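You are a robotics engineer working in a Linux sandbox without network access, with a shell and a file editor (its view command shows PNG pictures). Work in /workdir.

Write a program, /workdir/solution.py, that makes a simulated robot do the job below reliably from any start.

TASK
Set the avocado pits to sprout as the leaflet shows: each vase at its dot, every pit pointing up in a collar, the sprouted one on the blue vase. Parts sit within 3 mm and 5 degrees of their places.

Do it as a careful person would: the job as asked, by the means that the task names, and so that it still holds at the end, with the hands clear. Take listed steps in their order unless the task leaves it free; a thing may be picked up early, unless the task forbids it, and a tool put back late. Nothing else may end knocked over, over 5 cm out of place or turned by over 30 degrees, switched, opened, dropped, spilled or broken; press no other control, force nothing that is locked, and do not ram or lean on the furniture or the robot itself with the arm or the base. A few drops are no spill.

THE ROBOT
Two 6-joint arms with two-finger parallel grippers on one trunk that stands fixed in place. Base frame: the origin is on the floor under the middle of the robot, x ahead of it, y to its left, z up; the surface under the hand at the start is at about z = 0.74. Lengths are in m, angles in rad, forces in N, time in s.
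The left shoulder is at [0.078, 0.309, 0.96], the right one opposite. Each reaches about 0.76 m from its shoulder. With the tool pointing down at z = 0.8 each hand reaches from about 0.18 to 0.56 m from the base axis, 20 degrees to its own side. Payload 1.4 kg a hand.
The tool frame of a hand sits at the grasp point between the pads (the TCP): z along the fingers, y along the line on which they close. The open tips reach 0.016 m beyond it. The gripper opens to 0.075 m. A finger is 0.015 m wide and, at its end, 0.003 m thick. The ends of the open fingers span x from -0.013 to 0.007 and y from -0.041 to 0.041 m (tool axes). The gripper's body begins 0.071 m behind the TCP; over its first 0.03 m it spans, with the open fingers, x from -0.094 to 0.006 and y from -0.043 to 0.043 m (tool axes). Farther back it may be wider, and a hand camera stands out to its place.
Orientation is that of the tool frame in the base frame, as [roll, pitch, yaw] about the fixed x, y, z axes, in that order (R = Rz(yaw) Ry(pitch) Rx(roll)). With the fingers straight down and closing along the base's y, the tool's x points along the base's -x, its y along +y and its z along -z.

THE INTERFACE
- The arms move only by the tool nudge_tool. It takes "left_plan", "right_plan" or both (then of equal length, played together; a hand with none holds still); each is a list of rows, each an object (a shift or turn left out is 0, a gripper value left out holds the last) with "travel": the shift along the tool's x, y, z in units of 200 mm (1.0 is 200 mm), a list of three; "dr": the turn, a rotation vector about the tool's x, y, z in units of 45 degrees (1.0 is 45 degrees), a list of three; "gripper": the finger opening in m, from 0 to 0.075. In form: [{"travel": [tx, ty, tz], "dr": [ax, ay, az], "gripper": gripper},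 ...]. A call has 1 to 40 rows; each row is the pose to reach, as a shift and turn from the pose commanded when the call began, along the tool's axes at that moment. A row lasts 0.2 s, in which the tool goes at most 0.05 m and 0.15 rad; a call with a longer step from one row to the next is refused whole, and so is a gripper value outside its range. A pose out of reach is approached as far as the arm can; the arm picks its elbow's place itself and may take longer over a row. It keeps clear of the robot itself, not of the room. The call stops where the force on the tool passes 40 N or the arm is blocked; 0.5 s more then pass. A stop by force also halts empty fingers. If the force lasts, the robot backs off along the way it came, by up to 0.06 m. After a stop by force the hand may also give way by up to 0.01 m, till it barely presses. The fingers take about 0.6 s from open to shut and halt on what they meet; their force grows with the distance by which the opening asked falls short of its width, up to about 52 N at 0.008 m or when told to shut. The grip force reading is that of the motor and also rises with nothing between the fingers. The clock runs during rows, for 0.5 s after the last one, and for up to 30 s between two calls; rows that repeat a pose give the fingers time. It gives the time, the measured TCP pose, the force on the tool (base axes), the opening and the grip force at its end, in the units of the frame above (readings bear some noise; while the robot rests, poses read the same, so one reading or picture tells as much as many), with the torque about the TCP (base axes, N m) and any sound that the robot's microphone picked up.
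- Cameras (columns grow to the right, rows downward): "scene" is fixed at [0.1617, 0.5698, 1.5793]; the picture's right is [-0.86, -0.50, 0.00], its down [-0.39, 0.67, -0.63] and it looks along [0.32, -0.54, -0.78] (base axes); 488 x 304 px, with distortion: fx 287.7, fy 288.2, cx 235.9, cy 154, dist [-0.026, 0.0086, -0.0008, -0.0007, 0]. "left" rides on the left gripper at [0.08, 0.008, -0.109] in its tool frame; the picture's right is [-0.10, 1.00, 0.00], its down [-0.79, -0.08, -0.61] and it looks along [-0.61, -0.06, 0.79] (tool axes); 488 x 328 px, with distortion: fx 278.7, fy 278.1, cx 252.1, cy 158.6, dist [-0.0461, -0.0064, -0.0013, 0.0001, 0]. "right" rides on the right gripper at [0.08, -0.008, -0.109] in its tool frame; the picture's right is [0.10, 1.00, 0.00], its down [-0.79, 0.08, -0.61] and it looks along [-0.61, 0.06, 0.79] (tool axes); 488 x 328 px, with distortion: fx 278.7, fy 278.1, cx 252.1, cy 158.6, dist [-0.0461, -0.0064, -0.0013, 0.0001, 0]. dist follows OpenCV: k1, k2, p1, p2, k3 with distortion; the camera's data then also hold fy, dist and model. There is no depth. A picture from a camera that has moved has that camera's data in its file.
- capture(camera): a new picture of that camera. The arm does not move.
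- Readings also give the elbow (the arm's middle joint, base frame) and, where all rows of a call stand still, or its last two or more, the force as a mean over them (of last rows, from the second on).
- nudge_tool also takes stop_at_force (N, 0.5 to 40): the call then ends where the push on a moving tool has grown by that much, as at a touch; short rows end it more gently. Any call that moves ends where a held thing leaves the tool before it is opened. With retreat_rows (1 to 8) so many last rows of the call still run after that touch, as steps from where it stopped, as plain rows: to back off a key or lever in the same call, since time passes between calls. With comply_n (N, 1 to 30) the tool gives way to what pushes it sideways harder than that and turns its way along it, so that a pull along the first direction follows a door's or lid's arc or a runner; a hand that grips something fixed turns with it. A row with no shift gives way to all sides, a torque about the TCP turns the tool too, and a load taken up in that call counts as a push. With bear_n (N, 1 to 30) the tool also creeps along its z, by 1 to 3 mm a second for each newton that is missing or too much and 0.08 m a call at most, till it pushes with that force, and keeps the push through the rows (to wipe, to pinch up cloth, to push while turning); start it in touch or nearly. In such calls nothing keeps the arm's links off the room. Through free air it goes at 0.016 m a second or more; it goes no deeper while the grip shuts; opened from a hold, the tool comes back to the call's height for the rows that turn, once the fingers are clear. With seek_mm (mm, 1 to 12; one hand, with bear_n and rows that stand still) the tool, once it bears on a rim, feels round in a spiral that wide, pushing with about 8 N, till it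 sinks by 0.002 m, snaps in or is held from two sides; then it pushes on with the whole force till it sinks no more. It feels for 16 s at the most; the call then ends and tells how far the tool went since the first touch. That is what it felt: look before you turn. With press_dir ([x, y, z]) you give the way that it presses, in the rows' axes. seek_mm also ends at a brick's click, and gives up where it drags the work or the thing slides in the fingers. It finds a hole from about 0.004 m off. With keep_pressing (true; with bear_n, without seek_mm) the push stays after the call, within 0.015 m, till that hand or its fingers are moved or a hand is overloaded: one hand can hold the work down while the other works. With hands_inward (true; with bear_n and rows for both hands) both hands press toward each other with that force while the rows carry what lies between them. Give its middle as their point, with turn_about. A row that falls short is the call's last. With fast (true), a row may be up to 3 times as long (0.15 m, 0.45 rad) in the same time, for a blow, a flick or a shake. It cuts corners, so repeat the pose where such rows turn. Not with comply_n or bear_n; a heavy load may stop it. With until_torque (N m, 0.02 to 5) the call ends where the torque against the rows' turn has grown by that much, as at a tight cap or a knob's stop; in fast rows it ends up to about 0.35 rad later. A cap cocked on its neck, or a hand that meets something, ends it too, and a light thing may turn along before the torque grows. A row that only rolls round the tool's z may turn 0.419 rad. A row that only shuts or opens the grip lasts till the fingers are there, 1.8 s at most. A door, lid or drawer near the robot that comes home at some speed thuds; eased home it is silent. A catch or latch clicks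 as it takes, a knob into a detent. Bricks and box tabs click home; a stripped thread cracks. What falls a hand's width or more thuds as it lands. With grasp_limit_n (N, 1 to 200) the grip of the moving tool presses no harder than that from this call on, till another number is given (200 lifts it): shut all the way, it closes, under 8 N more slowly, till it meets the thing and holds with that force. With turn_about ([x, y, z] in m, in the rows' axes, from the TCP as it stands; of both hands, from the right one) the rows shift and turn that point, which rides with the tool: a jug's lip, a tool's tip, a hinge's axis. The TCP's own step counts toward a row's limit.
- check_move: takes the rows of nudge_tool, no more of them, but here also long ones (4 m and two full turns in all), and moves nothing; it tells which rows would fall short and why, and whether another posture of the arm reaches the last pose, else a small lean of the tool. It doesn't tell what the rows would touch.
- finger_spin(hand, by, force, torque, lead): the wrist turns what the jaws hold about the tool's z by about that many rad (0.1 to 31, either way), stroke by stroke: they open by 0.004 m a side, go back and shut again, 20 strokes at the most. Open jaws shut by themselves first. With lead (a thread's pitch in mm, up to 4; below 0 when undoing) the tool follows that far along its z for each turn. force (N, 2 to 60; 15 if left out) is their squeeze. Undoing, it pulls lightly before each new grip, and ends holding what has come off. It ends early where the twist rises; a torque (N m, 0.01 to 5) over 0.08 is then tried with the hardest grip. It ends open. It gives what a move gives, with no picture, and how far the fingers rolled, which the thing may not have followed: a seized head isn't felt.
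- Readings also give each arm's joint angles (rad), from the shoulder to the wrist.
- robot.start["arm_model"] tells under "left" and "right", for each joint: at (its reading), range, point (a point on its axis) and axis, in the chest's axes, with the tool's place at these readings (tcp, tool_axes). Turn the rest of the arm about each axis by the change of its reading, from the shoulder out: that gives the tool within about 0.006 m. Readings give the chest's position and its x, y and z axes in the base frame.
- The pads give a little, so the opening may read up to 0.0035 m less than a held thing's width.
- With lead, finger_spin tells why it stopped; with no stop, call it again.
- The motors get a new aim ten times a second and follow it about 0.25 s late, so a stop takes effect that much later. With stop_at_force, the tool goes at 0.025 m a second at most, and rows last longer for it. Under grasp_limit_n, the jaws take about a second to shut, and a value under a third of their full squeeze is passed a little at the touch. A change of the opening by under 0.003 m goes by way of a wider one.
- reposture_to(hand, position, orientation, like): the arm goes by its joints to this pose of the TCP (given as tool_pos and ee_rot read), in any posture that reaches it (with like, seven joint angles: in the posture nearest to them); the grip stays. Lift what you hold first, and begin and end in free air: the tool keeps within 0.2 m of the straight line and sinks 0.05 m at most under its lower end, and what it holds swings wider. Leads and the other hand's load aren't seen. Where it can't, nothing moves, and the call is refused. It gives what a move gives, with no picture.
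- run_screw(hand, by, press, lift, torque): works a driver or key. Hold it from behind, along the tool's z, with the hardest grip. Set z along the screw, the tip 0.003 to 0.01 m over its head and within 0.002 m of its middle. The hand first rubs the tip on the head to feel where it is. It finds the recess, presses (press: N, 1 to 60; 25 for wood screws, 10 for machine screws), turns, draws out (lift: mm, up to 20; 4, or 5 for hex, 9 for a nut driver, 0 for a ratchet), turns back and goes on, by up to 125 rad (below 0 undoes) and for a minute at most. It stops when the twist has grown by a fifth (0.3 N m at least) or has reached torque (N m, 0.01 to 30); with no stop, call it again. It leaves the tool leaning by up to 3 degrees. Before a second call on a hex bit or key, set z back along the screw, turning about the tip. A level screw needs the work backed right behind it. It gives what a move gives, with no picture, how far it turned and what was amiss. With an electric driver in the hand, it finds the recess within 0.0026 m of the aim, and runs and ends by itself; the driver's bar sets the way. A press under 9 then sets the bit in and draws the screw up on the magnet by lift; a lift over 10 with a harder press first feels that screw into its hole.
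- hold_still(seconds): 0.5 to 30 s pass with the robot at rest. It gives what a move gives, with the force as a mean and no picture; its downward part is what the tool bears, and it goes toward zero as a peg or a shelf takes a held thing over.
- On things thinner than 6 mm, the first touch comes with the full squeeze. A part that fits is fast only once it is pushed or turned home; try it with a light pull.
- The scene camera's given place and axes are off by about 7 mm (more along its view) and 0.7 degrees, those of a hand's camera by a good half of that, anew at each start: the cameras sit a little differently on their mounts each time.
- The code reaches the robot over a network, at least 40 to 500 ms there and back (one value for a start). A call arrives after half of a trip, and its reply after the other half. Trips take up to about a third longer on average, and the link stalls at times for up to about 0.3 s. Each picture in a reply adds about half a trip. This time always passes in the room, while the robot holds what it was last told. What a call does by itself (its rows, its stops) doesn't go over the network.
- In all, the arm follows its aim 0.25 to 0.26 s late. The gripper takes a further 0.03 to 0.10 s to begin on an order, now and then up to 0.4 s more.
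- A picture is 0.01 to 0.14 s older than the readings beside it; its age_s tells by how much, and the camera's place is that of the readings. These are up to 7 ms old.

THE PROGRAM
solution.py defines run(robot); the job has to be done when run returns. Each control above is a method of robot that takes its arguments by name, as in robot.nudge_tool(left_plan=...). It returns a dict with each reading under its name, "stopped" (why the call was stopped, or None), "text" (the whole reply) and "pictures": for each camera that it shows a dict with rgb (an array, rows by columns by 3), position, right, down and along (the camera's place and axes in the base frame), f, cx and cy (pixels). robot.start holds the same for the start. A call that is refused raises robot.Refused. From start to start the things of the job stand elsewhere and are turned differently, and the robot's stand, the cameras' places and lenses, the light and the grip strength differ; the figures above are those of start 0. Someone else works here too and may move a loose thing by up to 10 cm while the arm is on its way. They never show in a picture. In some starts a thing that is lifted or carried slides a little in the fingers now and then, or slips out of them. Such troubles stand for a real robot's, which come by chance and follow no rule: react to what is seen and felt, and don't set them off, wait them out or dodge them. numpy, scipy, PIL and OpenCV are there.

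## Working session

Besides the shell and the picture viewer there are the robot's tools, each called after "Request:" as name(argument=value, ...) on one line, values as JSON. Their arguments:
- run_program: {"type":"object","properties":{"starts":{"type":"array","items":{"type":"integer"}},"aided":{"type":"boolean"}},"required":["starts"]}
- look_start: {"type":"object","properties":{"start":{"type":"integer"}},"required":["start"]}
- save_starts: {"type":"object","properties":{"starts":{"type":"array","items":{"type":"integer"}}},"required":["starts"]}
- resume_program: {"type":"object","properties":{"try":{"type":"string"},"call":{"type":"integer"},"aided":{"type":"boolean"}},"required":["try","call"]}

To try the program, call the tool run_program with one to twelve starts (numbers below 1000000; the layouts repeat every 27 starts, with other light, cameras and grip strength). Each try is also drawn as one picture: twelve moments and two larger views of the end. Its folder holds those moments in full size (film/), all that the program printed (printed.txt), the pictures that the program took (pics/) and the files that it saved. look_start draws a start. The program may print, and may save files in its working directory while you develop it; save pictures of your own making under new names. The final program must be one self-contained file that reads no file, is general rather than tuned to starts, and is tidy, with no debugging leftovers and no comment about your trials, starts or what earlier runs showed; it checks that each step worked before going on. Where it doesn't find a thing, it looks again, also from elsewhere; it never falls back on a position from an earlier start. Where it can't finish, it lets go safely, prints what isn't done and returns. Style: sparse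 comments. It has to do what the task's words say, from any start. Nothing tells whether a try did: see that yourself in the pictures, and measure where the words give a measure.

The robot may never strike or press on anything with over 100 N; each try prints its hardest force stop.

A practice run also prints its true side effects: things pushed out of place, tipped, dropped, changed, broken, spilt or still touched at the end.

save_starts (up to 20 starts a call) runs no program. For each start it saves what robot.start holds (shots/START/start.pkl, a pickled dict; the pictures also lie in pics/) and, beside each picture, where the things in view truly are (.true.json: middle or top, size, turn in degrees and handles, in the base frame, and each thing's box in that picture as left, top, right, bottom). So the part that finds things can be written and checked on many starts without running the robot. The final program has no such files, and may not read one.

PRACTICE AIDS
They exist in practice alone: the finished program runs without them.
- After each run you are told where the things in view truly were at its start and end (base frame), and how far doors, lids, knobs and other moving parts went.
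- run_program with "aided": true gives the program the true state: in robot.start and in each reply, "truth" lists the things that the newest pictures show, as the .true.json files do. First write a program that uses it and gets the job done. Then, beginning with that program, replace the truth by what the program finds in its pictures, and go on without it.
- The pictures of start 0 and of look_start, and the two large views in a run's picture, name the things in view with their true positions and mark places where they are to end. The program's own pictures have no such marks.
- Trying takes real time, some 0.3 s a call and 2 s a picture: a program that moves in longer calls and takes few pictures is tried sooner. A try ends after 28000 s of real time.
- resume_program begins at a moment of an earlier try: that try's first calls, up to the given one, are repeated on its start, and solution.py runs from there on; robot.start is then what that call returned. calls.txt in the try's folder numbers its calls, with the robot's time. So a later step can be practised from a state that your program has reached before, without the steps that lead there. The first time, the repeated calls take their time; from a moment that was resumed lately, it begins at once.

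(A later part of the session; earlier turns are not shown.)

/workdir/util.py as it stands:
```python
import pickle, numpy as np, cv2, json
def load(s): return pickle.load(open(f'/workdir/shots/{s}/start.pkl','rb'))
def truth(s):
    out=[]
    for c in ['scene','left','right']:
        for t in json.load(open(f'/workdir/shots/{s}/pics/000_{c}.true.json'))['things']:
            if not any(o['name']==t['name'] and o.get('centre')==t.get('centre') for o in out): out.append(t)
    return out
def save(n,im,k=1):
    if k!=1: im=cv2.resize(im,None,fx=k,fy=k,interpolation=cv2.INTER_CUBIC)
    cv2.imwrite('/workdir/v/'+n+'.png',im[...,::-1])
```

View /workdir/v/g0.png

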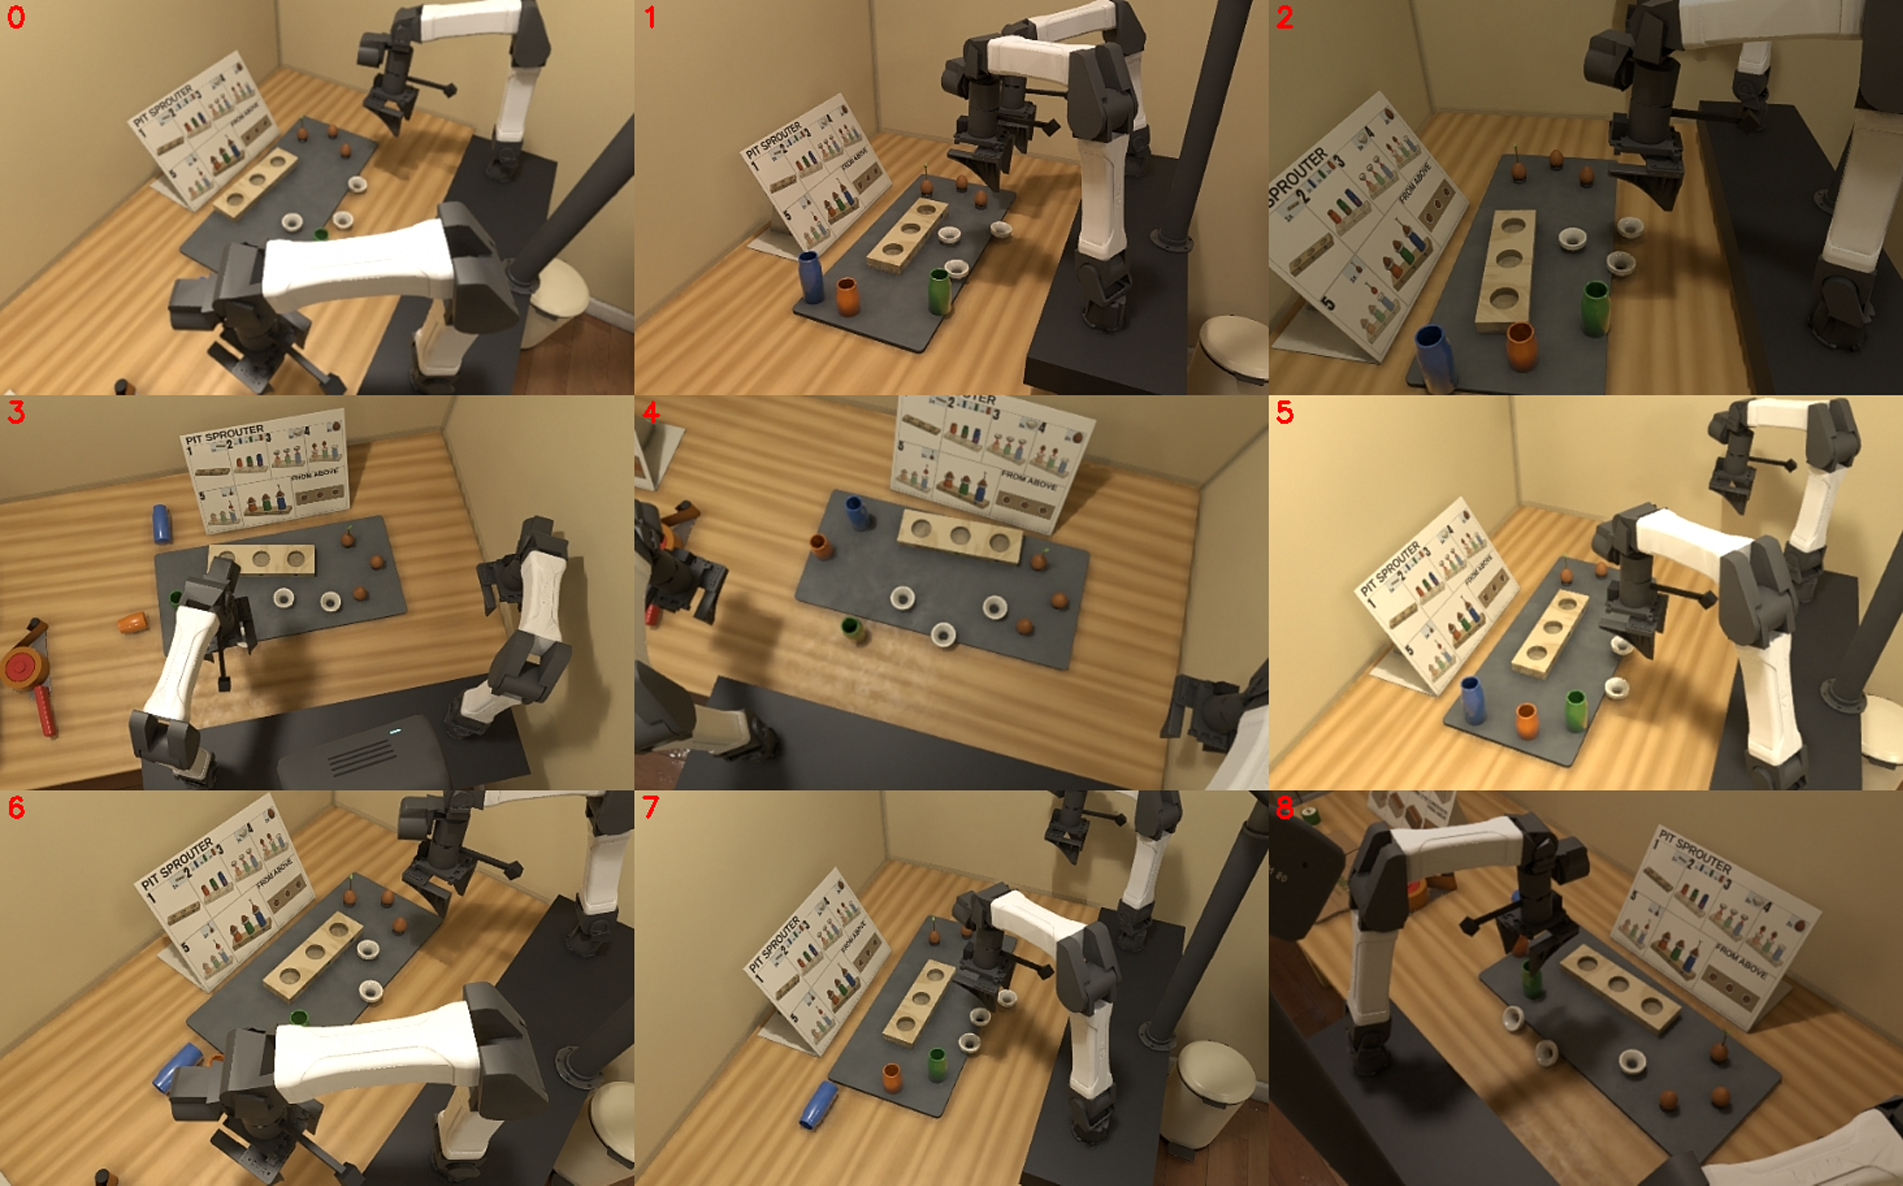

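View /workdir/v/g1.png

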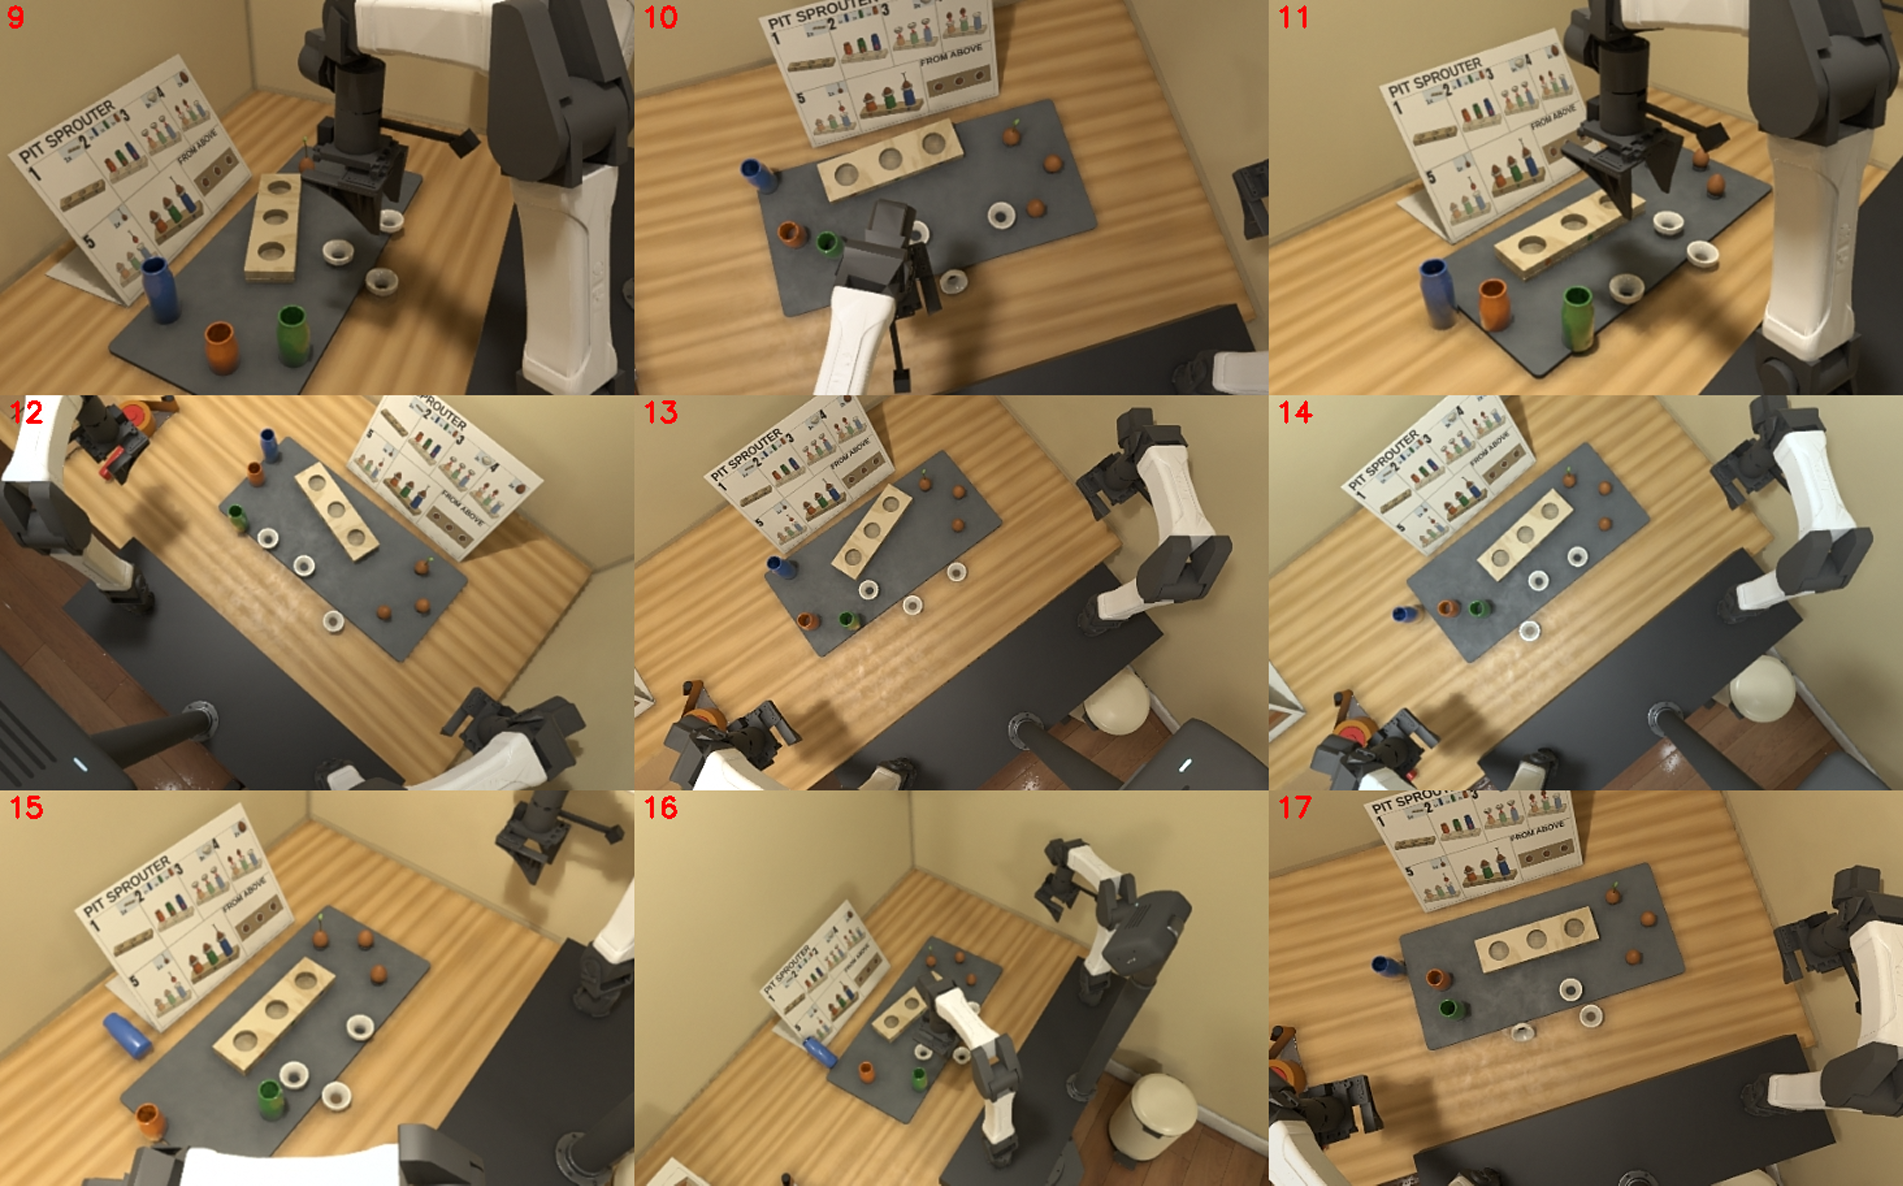

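View /workdir/v/g2.png

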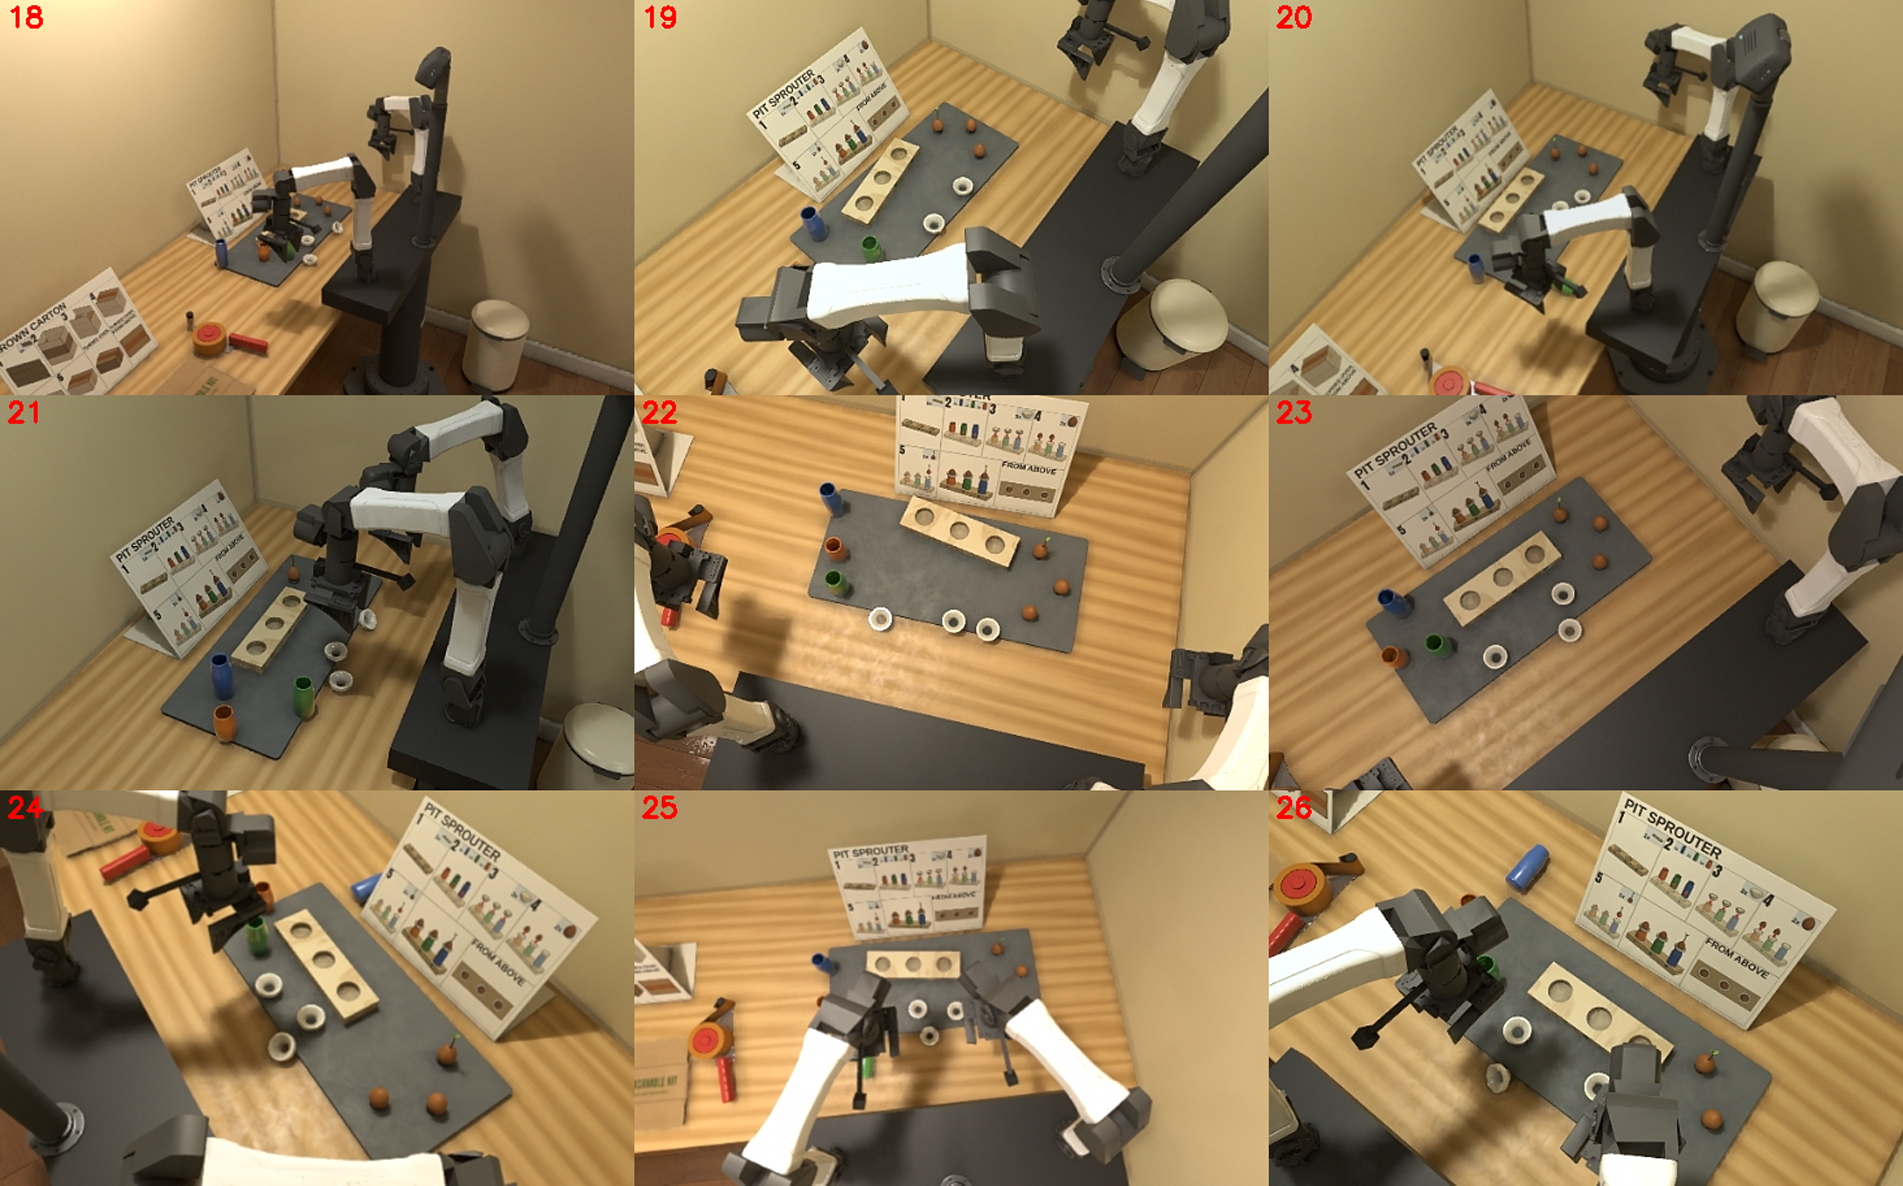

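Request:
look_start(start=16)

```text
clock: 0.0
left_tool_pos: [0.3013, 0.1455, 0.9791]
left_ee_rot: [3.141, 0.001, 3.14]
left_contact_force: [-0.5, 0.5, 0.5]
left_ft_torque: [0.0, -0.02, 0.01]
left_width: 0.0749
left_grasp_force: 0.0
left_joint angles: [0.497, 0.197, 0.0, 1.611, 1.332, 1.573, 0.496]
left_elbow: [0.126, 0.267, 1.2203]
right_tool_pos: [0.2577, -0.4664, 0.9808]
right_ee_rot: [-3.134, 0.002, 3.138]
right_contact_force: [0.4, 0.1, 0.5]
right_ft_torque: [0.0, 0.01, -0.02]
right_width: 0.0751
right_grasp_force: 0.1
right_joint angles: [-0.6, 0.075, 0.0, 1.744, 1.316, 1.576, -0.597]
right_elbow: [0.0933, -0.3237, 1.2244]
chest position: [0.0001, -0.0, 0.9602]
chest axes: [[1.0, 0.0, 0.0], [0.0, 1.0, 0.0], [0.0, 0.0, 1.0]]
pictures: runs/003_start16/pics/000_scene.png, runs/003_start16/pics/000_right.png, runs/003_start16/pics/000_left.png
```

View /workdir/runs/003_start16/pics/000_scene.png

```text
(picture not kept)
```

```bash
cd /workdir; python3 -c "
from util import *
ims=[]
for i in [1,11,16,21]:
    s=load(i); P=s.get('pictures',s); ims.append(np.hstack([P['left']['rgb'],P['right']['rgb']]))
save('a',np.vstack(ims),1.4)
for i in range(27):
    s=load(i); print(i,s['left_tool_pos'],s['right_tool_pos'],s['scene']['position'],s['scene']['f'],s['left']['f'],s['left']['rgb'].shape, s['chest position'])
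"
```

```text
Traceback (most recent call last):
  File "<string>", line 8, in <module>
    s=load(i); print(i,s['left_tool_pos'],s['right_tool_pos'],s['scene']['position'],s['scene']['f'],s['left']['f'],s['left']['rgb'].shape, s['chest position'])
                                                              ~^^^^^^^^^
KeyError: 'scene'
```

View /workdir/v/a.png

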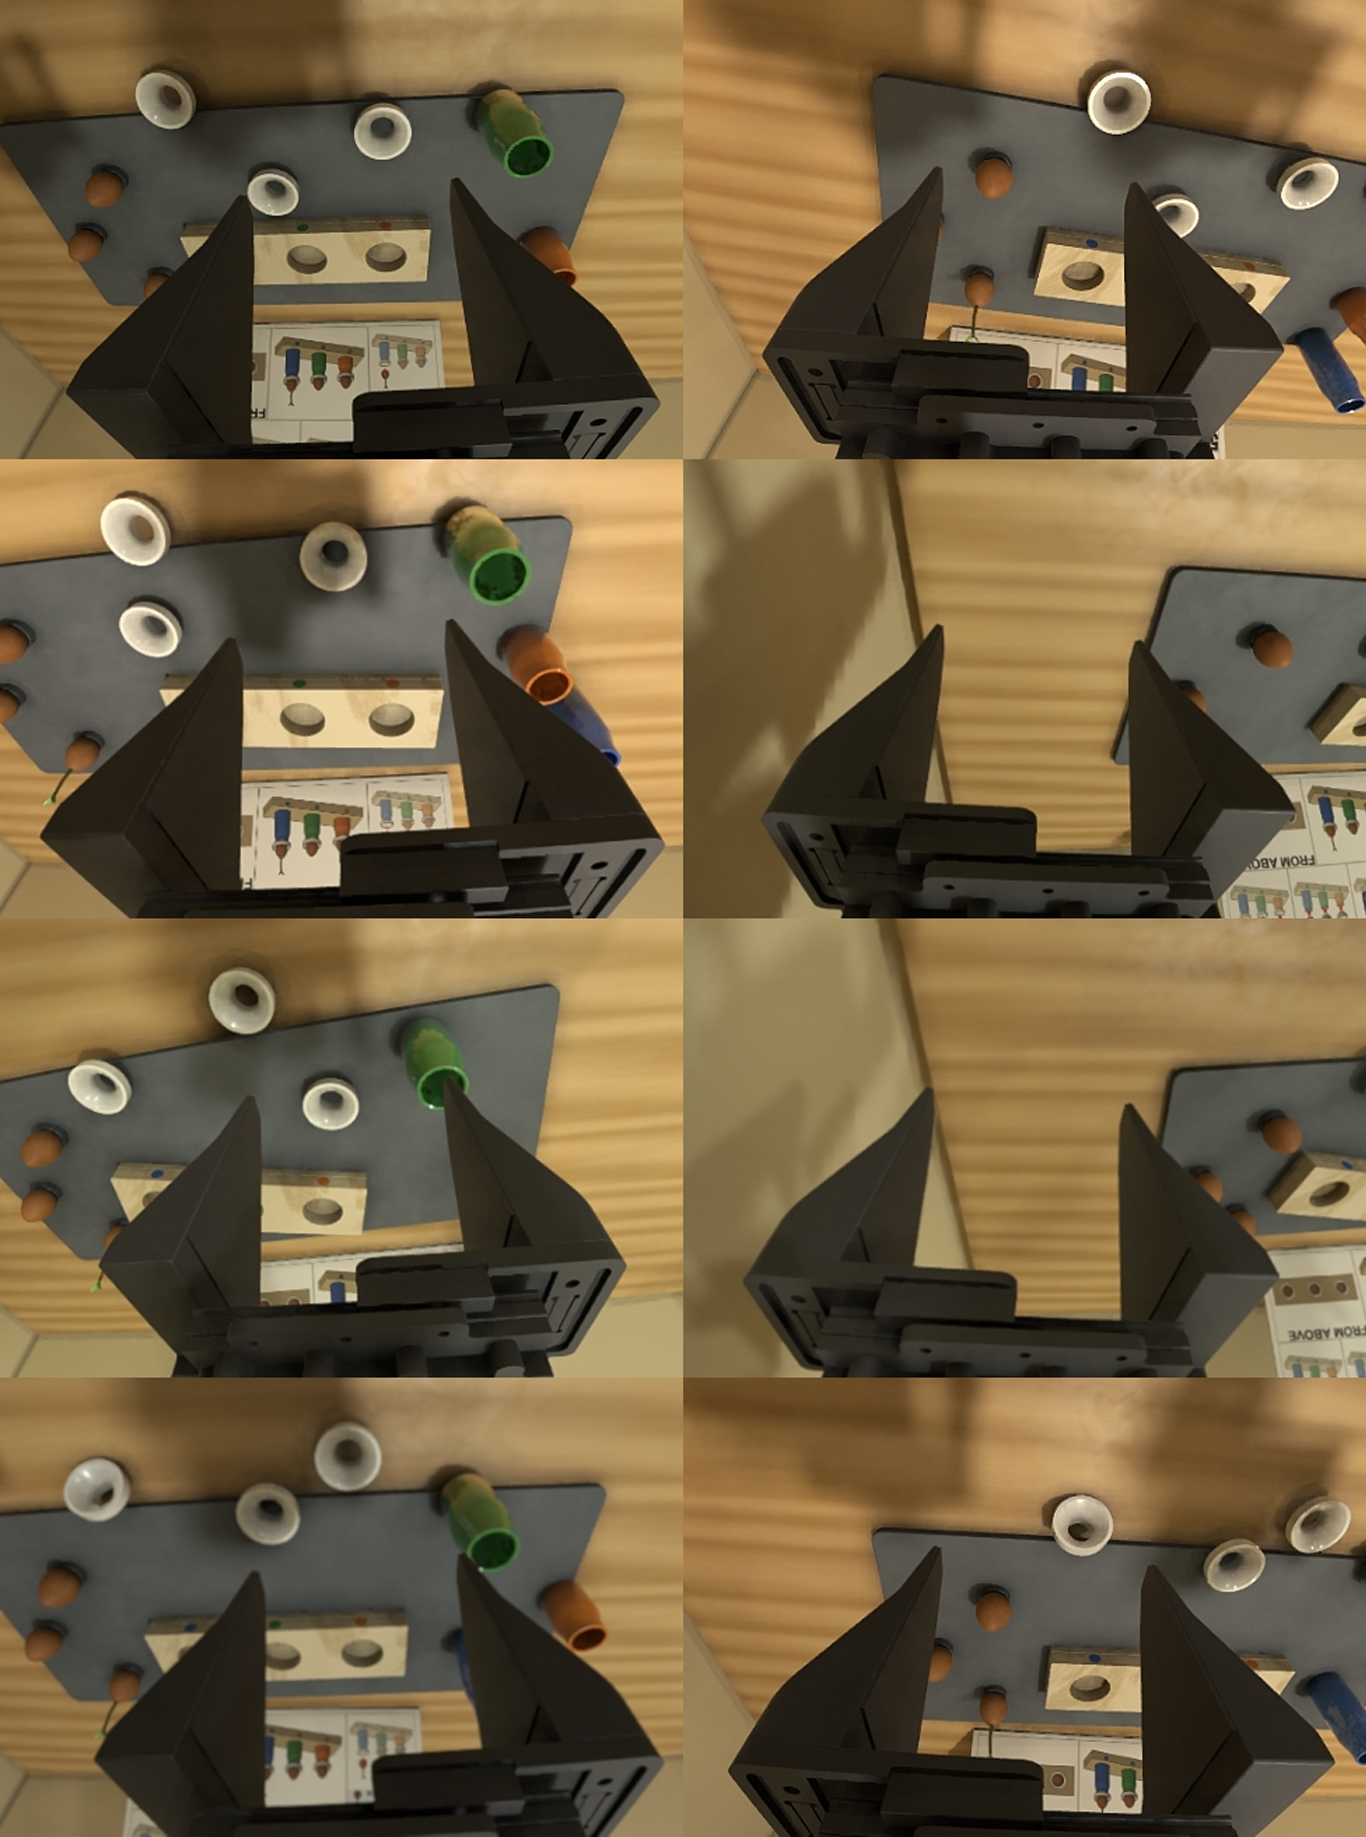

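```bash
cd /workdir; python3 -c "
from util import *
np.set_printoptions(precision=4,suppress=True,linewidth=200)
for i in list(range(0,27,2)):
    s=load(i);P=s['pictures']; print(i,s['left_tool_pos'],s['right_tool_pos'],P['scene']['position'],P['scene']['f'],P['left']['f'],P['left']['cx'],P['left']['cy'],P['right']['f'],P['left']['rgb'].shape, s['chest position'])
from scipy.spatial.transform import Rotation as Ro
for i in range(4):
  s=load(i)
  for h in ['left','right']:
    m=s['arm_model'][h]; p=np.array(m['point']); a=np.array(m['axis']); T=np.array(m['tool_axes']); tcp=np.array(m['tcp'])
    # zero pose
    q=np.array(m['at']); ax=a.copy(); pt=p.copy(); R=T.T.copy(); t=tcp.copy()
    for j in range(7):
        if j==2: continue
        r=Ro.from_rotvec(-q[j]*ax[j]/np.linalg.norm(ax[j])).as_matrix(); c=pt[j].copy()
        ax[j+1:]=ax[j+1:]@r.T; pt[j+1:]=(pt[j+1:]-c)@r.T+c; R=r@R; t=r@(t-c)+c
    if i<1: print(h,'\n',pt,'\n',ax,'\n',t,'\n',R)
    else: print(h,pt[4],t)
    c=s['pictures'][h]; Rt=Ro.from_euler('xyz',s[h+'_ee_rot']).as_matrix()
    print('cam',Rt.T@(c['position']-s[h+'_tool_pos']),Rt.T@c['right'],Rt.T@c['along'])
"
```

```text
0 [0.2748, 0.4394, 0.9779] [0.3304, -0.216, 0.9793] [0.1617 0.5698 1.5793] 287.7 278.7 252.1 158.6 278.7 (328, 488, 3) [0.0, 0.0, 0.9601]
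2 [0.2956, 0.155, 0.9794] [0.2787, -0.4356, 0.9776] [0.3641 0.7496 1.3891] 362.9 278.7 252.1 158.6 278.7 (328, 488, 3) [0.0, 0.0001, 0.96]
4 [0.255, 0.4684, 0.9785] [0.2666, -0.4566, 0.9778] [ 0.1684 -0.0328  1.8376] 366.8 278.7 252.1 158.6 278.7 (328, 488, 3) [-0.0, 0.0, 0.96]
6 [0.2449, 0.4793, 0.9778] [0.3174, -0.1069, 0.9781] [0.1297 0.5969 1.6338] 344.9 278.7 252.1 158.6 278.7 (328, 488, 3) [-0.0002, 0.0, 0.9601]
8 [0.3639, 0.2183, 0.9791] [0.2935, -0.4121, 1.0162] [-0.0184 -0.3609  1.7059] 412.6 278.7 252.1 158.6 278.7 (328, 488, 3) [0.0, 0.0001, 0.9601]
10 [0.3029, 0.1418, 0.9791] [0.2705, -0.4469, 1.0228] [0.263  0.0969 1.8119] 407.7 278.7 252.1 158.6 278.7 (328, 488, 3) [0.0, -0.0, 0.9598]
12 [0.234, 0.4898, 1.0307] [0.2824, -0.4299, 0.999] [ 0.1727 -0.1239  1.8338] 318.8 278.7 252.1 158.6 278.7 (328, 488, 3) [0.0, 0.0001, 0.96]
14 [0.2654, 0.4588, 0.9787] [0.2561, -0.4657, 0.9791] [0.2682 0.0476 1.8514] 305.5 278.7 252.1 158.6 278.7 (328, 488, 3) [0.0002, -0.0001, 0.96]
16 [0.3013, 0.1455, 0.9791] [0.2577, -0.4664, 0.9808] [-0.0275  0.7592  2.2907] 412.6 278.7 252.1 158.6 278.7 (328, 488, 3) [0.0001, -0.0, 0.9602]
18 [0.2489, 0.4755, 1.0079] [0.2713, -0.448, 0.9769] [-0.5034  1.7053  2.0002] 412.6 278.7 252.1 158.6 278.7 (328, 488, 3) [0.0, 0.0, 0.96]
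20 [0.2329, 0.492, 1.022] [0.2833, -0.4273, 0.9777] [-0.1297  1.0525  2.1764] 412.6 278.7 252.1 158.6 278.7 (328, 488, 3) [-0.0, 0.0001, 0.9599]
22 [0.245, 0.4817, 1.0309] [0.2768, -0.4441, 0.9785] [ 0.1664 -0.0084  1.8437] 354.4 278.7 252.1 158.6 278.7 (328, 488, 3) [0.0001, -0.0001, 0.96]
24 [0.3064, 0.1345, 0.9792] [0.2754, -0.4465, 0.9789] [ 0.1432 -0.4596  1.662 ] 404.3 278.7 252.1 158.6 278.7 (328, 488, 3) [-0.0001, -0.0, 0.9599]
26 [0.3375, 0.2059, 0.9782] [0.3097, -0.1251, 1.0017] [ 0.2575 -0.121   1.7349] 412.6 278.7 252.1 158.6 278.7 (328, 488, 3) [-0.0001, -0.0, 0.96]
left 
 [[ 0.06    0.3    -0.0409]
 [ 0.08    0.3     0.    ]
 [ 0.08    0.3     0.    ]
 [ 0.08    0.2999  0.264 ]
 [ 0.0199  0.3     0.509 ]
 [-0.0195  0.2999  0.5831]
 [ 0.02    0.2647  0.5831]] 
 [[ 0.      0.     -1.    ]
 [-0.      1.      0.    ]
 [ 0.      0.      0.    ]
 [-0.      1.      0.    ]
 [-0.      1.     -0.    ]
 [-1.     -0.      0.    ]
 [-0.0001  1.     -0.0001]] 
 [0.0639 0.1337 0.5832] 
 [[ 1.      0.0001  0.0001]
 [-0.      0.0001 -1.    ]
 [-0.0001  1.      0.0001]]
cam [ 0.0813  0.0084 -0.1082] [-0.0975  0.9952  0.0017] [-0.6066 -0.0607  0.7927]
right 
 [[ 0.06   -0.3    -0.0409]
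 [ 0.08   -0.3    -0.    ]
 [ 0.08   -0.3    -0.    ]
 [ 0.08   -0.3     0.264 ]
 [ 0.02   -0.3     0.509 ]
 [-0.0194 -0.3     0.583 ]
 [ 0.02   -0.2647  0.5831]] 
 [[ 0.      0.      1.    ]
 [-0.0001  1.      0.    ]
 [ 0.      0.      0.    ]
 [-0.0001  1.      0.    ]
 [-0.0001  1.     -0.    ]
 [ 1.      0.0001  0.    ]
 [-0.0001  1.     -0.    ]] 
 [ 0.0641 -0.1336  0.583 ] 
 [[ 1.     -0.     -0.0001]
 [ 0.0001 -0.      1.    ]
 [-0.     -1.     -0.    ]]
cam [ 0.0804 -0.0074 -0.1097] [0.0979 0.9952 0.0011] [-0.6061  0.0588  0.7933]
left [0.02   0.3    0.5089] [0.0638 0.1337 0.5829]
cam [ 0.0788  0.008  -0.1083] [-0.0955  0.9954  0.0004] [-0.6096 -0.0589  0.7905]
right [ 0.02   -0.3     0.5091] [ 0.0641 -0.1338  0.5831]
cam [ 0.0791 -0.0077 -0.1086] [0.0989 0.9952 0.0013] [-0.6099  0.0597  0.7902]
left [0.0199 0.3    0.5091] [0.064  0.1337 0.583 ]
cam [ 0.0807  0.0071 -0.1084] [-0.0981  0.9952  0.0011] [-0.6066 -0.0606  0.7927]
right [ 0.02   -0.3     0.5091] [ 0.0641 -0.1337  0.5831]
cam [ 0.0807 -0.008  -0.1098] [0.0968 0.9953 0.0002] [-0.608   0.059   0.7917]
left [0.02  0.3   0.509] [0.064  0.1337 0.5832]
cam [ 0.0813  0.0084 -0.1087] [-0.0981  0.9952 -0.0014] [-0.6092 -0.059   0.7908]
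right [ 0.0199 -0.3     0.509 ] [ 0.064  -0.1337  0.583 ]
cam [ 0.0801 -0.0075 -0.1097] [ 0.098   0.9952 -0.0006] [-0.6087  0.0604  0.7911]
```

```bash
cd /workdir; mkdir -p src; cat > src/kin.py <<'E'
import numpy as np
from scipy.spatial.transform import Rotation

HANDS = ('left', 'right')
SIDE = {'left': 1.0, 'right': -1.0}
UP = np.array([0.0, 0.0, 1.0])
WRIST_TO_TCP = np.array([0.044, 0.0, 0.1663])
UPPER, FORE, FORE_BEND, LINK = 0.264, np.hypot(0.06, 0.245), np.arctan2(0.06, 0.245), 0.074
Q_LOW = np.array([-2.5, -1.5, FORE_BEND, -1.536, -1.536, -2.059])
Q_HIGH = np.array([2.5, 2.05, 3.05, 1.536, 1.536, 2.059])


def unit(v):
    v = np.asarray(v, float)
    return v / (np.linalg.norm(v, axis=-1, keepdims=True) + 1e-12)


def rot(v):
    return Rotation.from_rotvec(np.asarray(v, float)).as_matrix()


def rotvec(R):
    return Rotation.from_matrix(R).as_rotvec()


def pose(R, p):
    T = np.eye(4)
    T[:3, :3], T[:3, 3] = R, p
    return T


def inv(T):
    return pose(T[:3, :3].T, -T[:3, :3].T @ T[:3, 3])


def apply(T, pts):
    return np.asarray(pts, float) @ T[:3, :3].T + T[:3, 3]


def shifted(T, d):
    return pose(T[:3, :3], T[:3, 3] + d)


def rx(a):
    c, s = np.cos(a), np.sin(a)
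    return np.array([[1, 0, 0], [0, c, -s], [0, s, c]])


def ry(a):
    c, s = np.cos(a), np.sin(a)
    return np.array([[c, 0, s], [0, 1, 0], [-s, 0, c]])


def rz(a):
    c, s = np.cos(a), np.sin(a)
    return np.array([[c, -s, 0], [s, c, 0], [0, 0, 1]])


def arm_base(hand):
    return np.array([0.06, 0.3 * SIDE[hand], 0.96])


def joints_of(hand, read):
    """The six joint angles in a convention that is the same for both arms."""
    s = -SIDE[hand]
    return np.array([s * read[0], read[1], read[3], read[4], s * (read[5] - np.pi / 2), s * read[6]])


def chain(hand, q):
    """Joint points, joint axes and the tool pose."""
    R0 = rz(q[0])
    base = arm_base(hand)
    shoulder = base + R0 @ [0.02, 0, 0]
    elbow = shoulder + R0 @ ry(q[1]) @ [0, 0, UPPER]
    knuckle = elbow + R0 @ ry(q[1] + q[2]) @ [-0.06, 0, 0.245]
    R4 = R0 @ ry(q[1] + q[2] + q[3])
    wrist = knuckle + R4[:, 2] * LINK
    R = R4 @ rx(q[4]) @ rz(q[5])
    points = np.array([base, shoulder, elbow, knuckle, wrist, wrist])
    axes = np.array([UP, R0[:, 1], R0[:, 1], R0[:, 1], R4[:, 0], R[:, 2]])
    return points, axes, pose(R, wrist + R @ WRIST_TO_TCP)


def fk(hand, q):
    return chain(hand, q)[2]


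def ik(hand, T):
    """Elbow-up joint angles for a tool pose, or None."""
    R = T[:3, :3]
    w = T[:3, 3] - R @ WRIST_TO_TCP - arm_base(hand)
    q0 = np.arctan2(w[1], w[0])
    M = rz(-q0) @ R
    q4 = -np.arcsin(np.clip(M[1, 2], -1, 1))
    pitch = np.arctan2(M[0, 2], M[2, 2]) % (2 * np.pi)
    q5 = np.arctan2(M[1, 0], M[1, 1])
    r = np.hypot(w[0], w[1]) - 0.02 - LINK * np.sin(pitch)
    z = w[2] - LINK * np.cos(pitch)
    c = (r * r + z * z - UPPER ** 2 - FORE ** 2) / (2 * UPPER * FORE)
    if abs(c) > 1:
        return None
    bend = np.arccos(c)
    q1 = np.arctan2(r, z) - np.arctan2(FORE * np.sin(bend), UPPER + FORE * c)
    q2 = bend + FORE_BEND
    q = np.array([q0, q1, q2, pitch - q1 - q2, q4, q5])
    return q if np.all(q >= Q_LOW) and np.all(q <= Q_HIGH) else None


def tool_axes(heading, lean, roll=0.0):
    """Tool orientation that leans from straight down toward a heading, then rolls about the fingers."""
    return rz(heading) @ ry(np.pi - lean) @ rz(roll)
E
cat > solution.py <<'E'
import sys, pickle, os
sys.path.insert(0,'/workdir/src')
from kin import *
LOG=[]
class Bot:
    def __init__(s, robot):
        s.r=robot; s.last=robot.start
        s.cmd={h:s.read(h) for h in HANDS}
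    def read(s,h): return pose(Rotation.from_euler('xyz',s.last[h+'_ee_rot']).as_matrix(), s.last[h+'_tool_pos'])
    def q(s,h): return joints_of(h,s.last[h+'_joint angles'])
    def go(s,h,T,**kw):
        q0=ik(h,s.cmd[h]); q1=ik(h,T)
        if q1 is None: print('no ik'); return False
        n=max(2,int(np.abs(q1-q0).max()/0.05)+1)
        path=[fk(h,q0+(q1-q0)*(0.5-0.5*np.cos(np.pi*(i+1)/n))) for i in range(n)]+[T,T]
        for k in range(0,len(path),40):
            I=inv(s.cmd[h]); rows=[]
            for P in path[k:k+40]:
                D=I@P; rows.append(dict(travel=list(D[:3,3]/0.2),dr=list(rotvec(D[:3,:3])/(np.pi/4))))
            s.last=s.r.nudge_tool(**{h+'_plan':rows},**kw); s.cmd[h]=P
        D=inv(T)@s.read(h)
        print(h,s.last['stopped'],'err',np.round(1000*(s.read(h)-T)[:3,3],1),np.round(np.degrees(rotvec(D[:3,:3])),1),'dq',np.round(np.degrees(s.q(h)-q1),2),'F',s.last[h+'_contact_force'],list(s.last['pictures']),s.last['clock'])
        return True
def run(robot):
    print(os.getcwd())
    b=Bot(robot); rng=np.random.default_rng(1)
    LOG.append(('start',None,robot.start))
    park={h:pose(tool_axes(SIDE[h]*0.8,0),arm_base(h)+[0.17,SIDE[h]*0.17,0.06]) for h in HANDS}
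    park['right']=pose(tool_axes(-0.5,0),arm_base('right')+[0.2,-0.11,0.06])
    for h in HANDS: b.go(h,park[h])
    print(b.last['text'])
    r=robot.capture(camera='scene'); print(r['text']); LOG.append(('scene',None,r))
    for h in HANDS:
        k=0
        while k<16:
            p=np.array([rng.uniform(0.33,0.64),SIDE[h]*rng.uniform(-0.1,0.3),rng.uniform(0.92,1.0)])
            d=p-arm_base(h); 
            T=pose(tool_axes(np.arctan2(d[1],d[0])+rng.uniform(-.4,.4),rng.uniform(-0.4,0.9),rng.uniform(-0.7,0.7)),p)
            q=ik(h,T)
            if q is None or q[2]<0.5: continue
            c=apply(T,[0.08,0,-0.109]); a=T[:3,:3]@[-0.61,0,0.79]
            if a[2]>-0.15: continue
            b.go(h,T); k+=1
            r=robot.capture(camera=h); LOG.append((h,T,r))
        b.go(h,park[h])
    pickle.dump(LOG,open('log.pkl','wb'))
E
```

```text
(no output)
```

Request:
run_program(starts=[1], aided=true)

```text
start 1: the program ran to its end; ended at 170 s after 69 calls; force stops 0; side effects: none; picture: runs/004_start1/film.png
truly, at the start (base frame, m): stone vase block middle [0.539, 0.061, 0.767], turned -91.0 degrees; orange sprouting vase middle [0.549, 0.345, 0.787], turned -116.0 degrees; white pit collar middle [0.383, 0.157, 0.765], turned -3.0 degrees; plain avocado pit middle [0.426, -0.148, 0.781], turned -91.0 degrees; green sprouting vase middle [0.378, 0.271, 0.797], turned -34.0 degrees; white pit collar middle [0.446, 0.038, 0.765], turned -120.0 degrees; plain avocado pit middle [0.505, -0.214, 0.781], turned -91.0 degrees; blue sprouting vase middle [0.636, 0.34, 0.807], turned 8.0 degrees; white pit collar middle [0.34, -0.048, 0.754], turned 128.0 degrees; sprouted avocado pit middle [0.587, -0.15, 0.801], turned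 -91.0 degrees; short slate board middle [0.509, 0.061, 0.751], turned -91.0 degrees
truly, at the end (base frame, m): stone vase block middle [0.539, 0.061, 0.767], turned -91.0 degrees; orange sprouting vase middle [0.549, 0.345, 0.787], turned -116.0 degrees; white pit collar middle [0.383, 0.157, 0.765], turned -3.0 degrees; plain avocado pit middle [0.426, -0.148, 0.781], turned -91.0 degrees; green sprouting vase middle [0.378, 0.271, 0.797], turned -34.0 degrees; white pit collar middle [0.446, 0.038, 0.765], turned -120.0 degrees; plain avocado pit middle [0.505, -0.214, 0.781], turned -91.0 degrees; blue sprouting vase middle [0.636, 0.34, 0.807], turned 8.0 degrees; white pit collar middle [0.34, -0.048, 0.754], turned 128.0 degrees; sprouted avocado pit middle [0.587, -0.15, 0.801], turned -91.0 degrees
16  0.03 -0.27 -0.29] F [0.5, -1.1, 0.4] [] 73.4
left None err [-0.5 -0.6  0.8] [-0.2  0.   0.2] dq [-0.18 -0.04 -0.13  0.19 -0.34  0.02] F [-0.7, 0.5, -0.3] [] 77.8
left None err [ 0.2 -1.4 -0.4] [ 0.3 -0.1  0. ] dq [-0.12  0.07  0.11 -0.17  0.18 -0.09] F [0.8, -0.3, 1.2] [] 82.9
left None err [0.8 0.6 1.2] [ 0. -0. -0.] dq [ 0.13 -0.01 -0.35  0.17 -0.02  0.11] F [-1.6, 1.1, -0.4] [] 86.8
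left None err [ 0.2 -0.6 -0.7] [ 0.  -0.2  0.1] dq [-0.15 -0.25  0.31 -0.33 -0.01  0.02] F [2.0, 1.9, 0.5] [] 93.3
right None err [-0.2 -1.1 -0.2] [ 0.  -0.  -0.1] dq [-0.08 -0.18  0.45 -0.21  0.04 -0.16] F [-1.5, -1.6, 0.1] [] 99.8
right None err [-0.8  0.3 -2. ] [-0.1  0.   0.2] dq [ 0.07  0.09  0.23 -0.13  0.04  0.28] F [1.5, -0.2, -0.1] [] 106.8
right None err [ 0.6 -0.5 -1.3] [-0.1 -0.1 -0.2] dq [-0.18 -0.15  0.56 -0.42 -0.13 -0.3 ] F [2.6, 0.6, 0.2] [] 112.3
right None err [ 0.2 -1.2 -1.8] [-0.1  0.2  0.2] dq [-0.14 -0.09  0.44 -0.25 -0.02  0.14] F [1.5, 1.2, 0.3] [] 115.2
right None err [-1.3 -0.  -1.2] [-0.   0.1  0.3] dq [ 0.07 -0.15  0.48 -0.29  0.05  0.39] F [0.0, -1.3, -0.2] [] 117.6
right None err [ 0.3 -0.7 -0.8] [-0.1  0.4 -0.2] dq [ 0.01  0.29 -0.19  0.24  0.19 -0.21] F [1.2, 0.5, 0.6] [] 120.3
right None err [-0.7 -0.  -1.3] [ 0.2  0.  -0.3] dq [ 0.16 -0.02  0.26 -0.13  0.28 -0.31] F [0.6, 0.2, -0.3] [] 126.5
right None err [0.5 1.4 0.6] [-0.1 -0.1  0.1] dq [ 0.13  0.28 -0.54  0.27 -0.01  0.19] F [-1.5, -1.1, 0.0] [] 130.8
right None err [-0.4  0.9  1.1] [-0.2 -0.   0.1] dq [ 0.1   0.07 -0.37  0.13 -0.1   0.17] F [-0.9, -1.9, -0.8] [] 133.2
right None err [-0.4 -0.3 -1.1] [0.  0.5 0.1] dq [ 0.14  0.29 -0.14  0.17  0.29  0.17] F [1.0, -0.5, 0.6] [] 137.7
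right None err [-0.3  0.2 -1.2] [ 0.1 -0.2  0.1] dq [ 0.01 -0.15  0.46 -0.52  0.03  0.18] F [-1.0, -0.3, 0.2] [] 140.4
right None err [0.1 0.6 0.1] [ 0.2 -0.2 -0.4] dq [ 0.14 -0.04  0.05 -0.05  0.29 -0.16] F [-0.8, -0.8, 0.5] [] 144.9
right None err [1.  0.3 0.2] [ 0.3  0.1 -0.2] dq [ 0.08  0.33 -0.67  0.49  0.3  -0.06] F [-1.4, 0.4, -1.3] [] 149.0
right None err [ 0.6 -0.6 -1.4] [-0.  -0.1  0.1] dq [-0.19 -0.07  0.37 -0.37 -0.11 -0.05] F [2.1, 0.7, 0.7] [] 154.1
right None err [-0.2 -2.  -0.8] [0.1 0.1 0.2] dq [-0.13 -0.2   0.62 -0.28  0.21  0.04] F [0.2, 1.4, 0.9] [] 156.6
right None err [-0.4  0.6 -1.8] [ 0.1  0.4 -0.1] dq [ 0.02  0.31 -0.19  0.29 -0.06 -0.08] F [1.0, 0.5, 0.2] [] 163.6
right None err [ 0.4  0.3 -0.2] [ 0.2  0.1 -0. ] dq [ 0.19 -0.   -0.03 -0.01  0.18  0.14] F [0.1, 1.5, 0.0] [] 169.7
```

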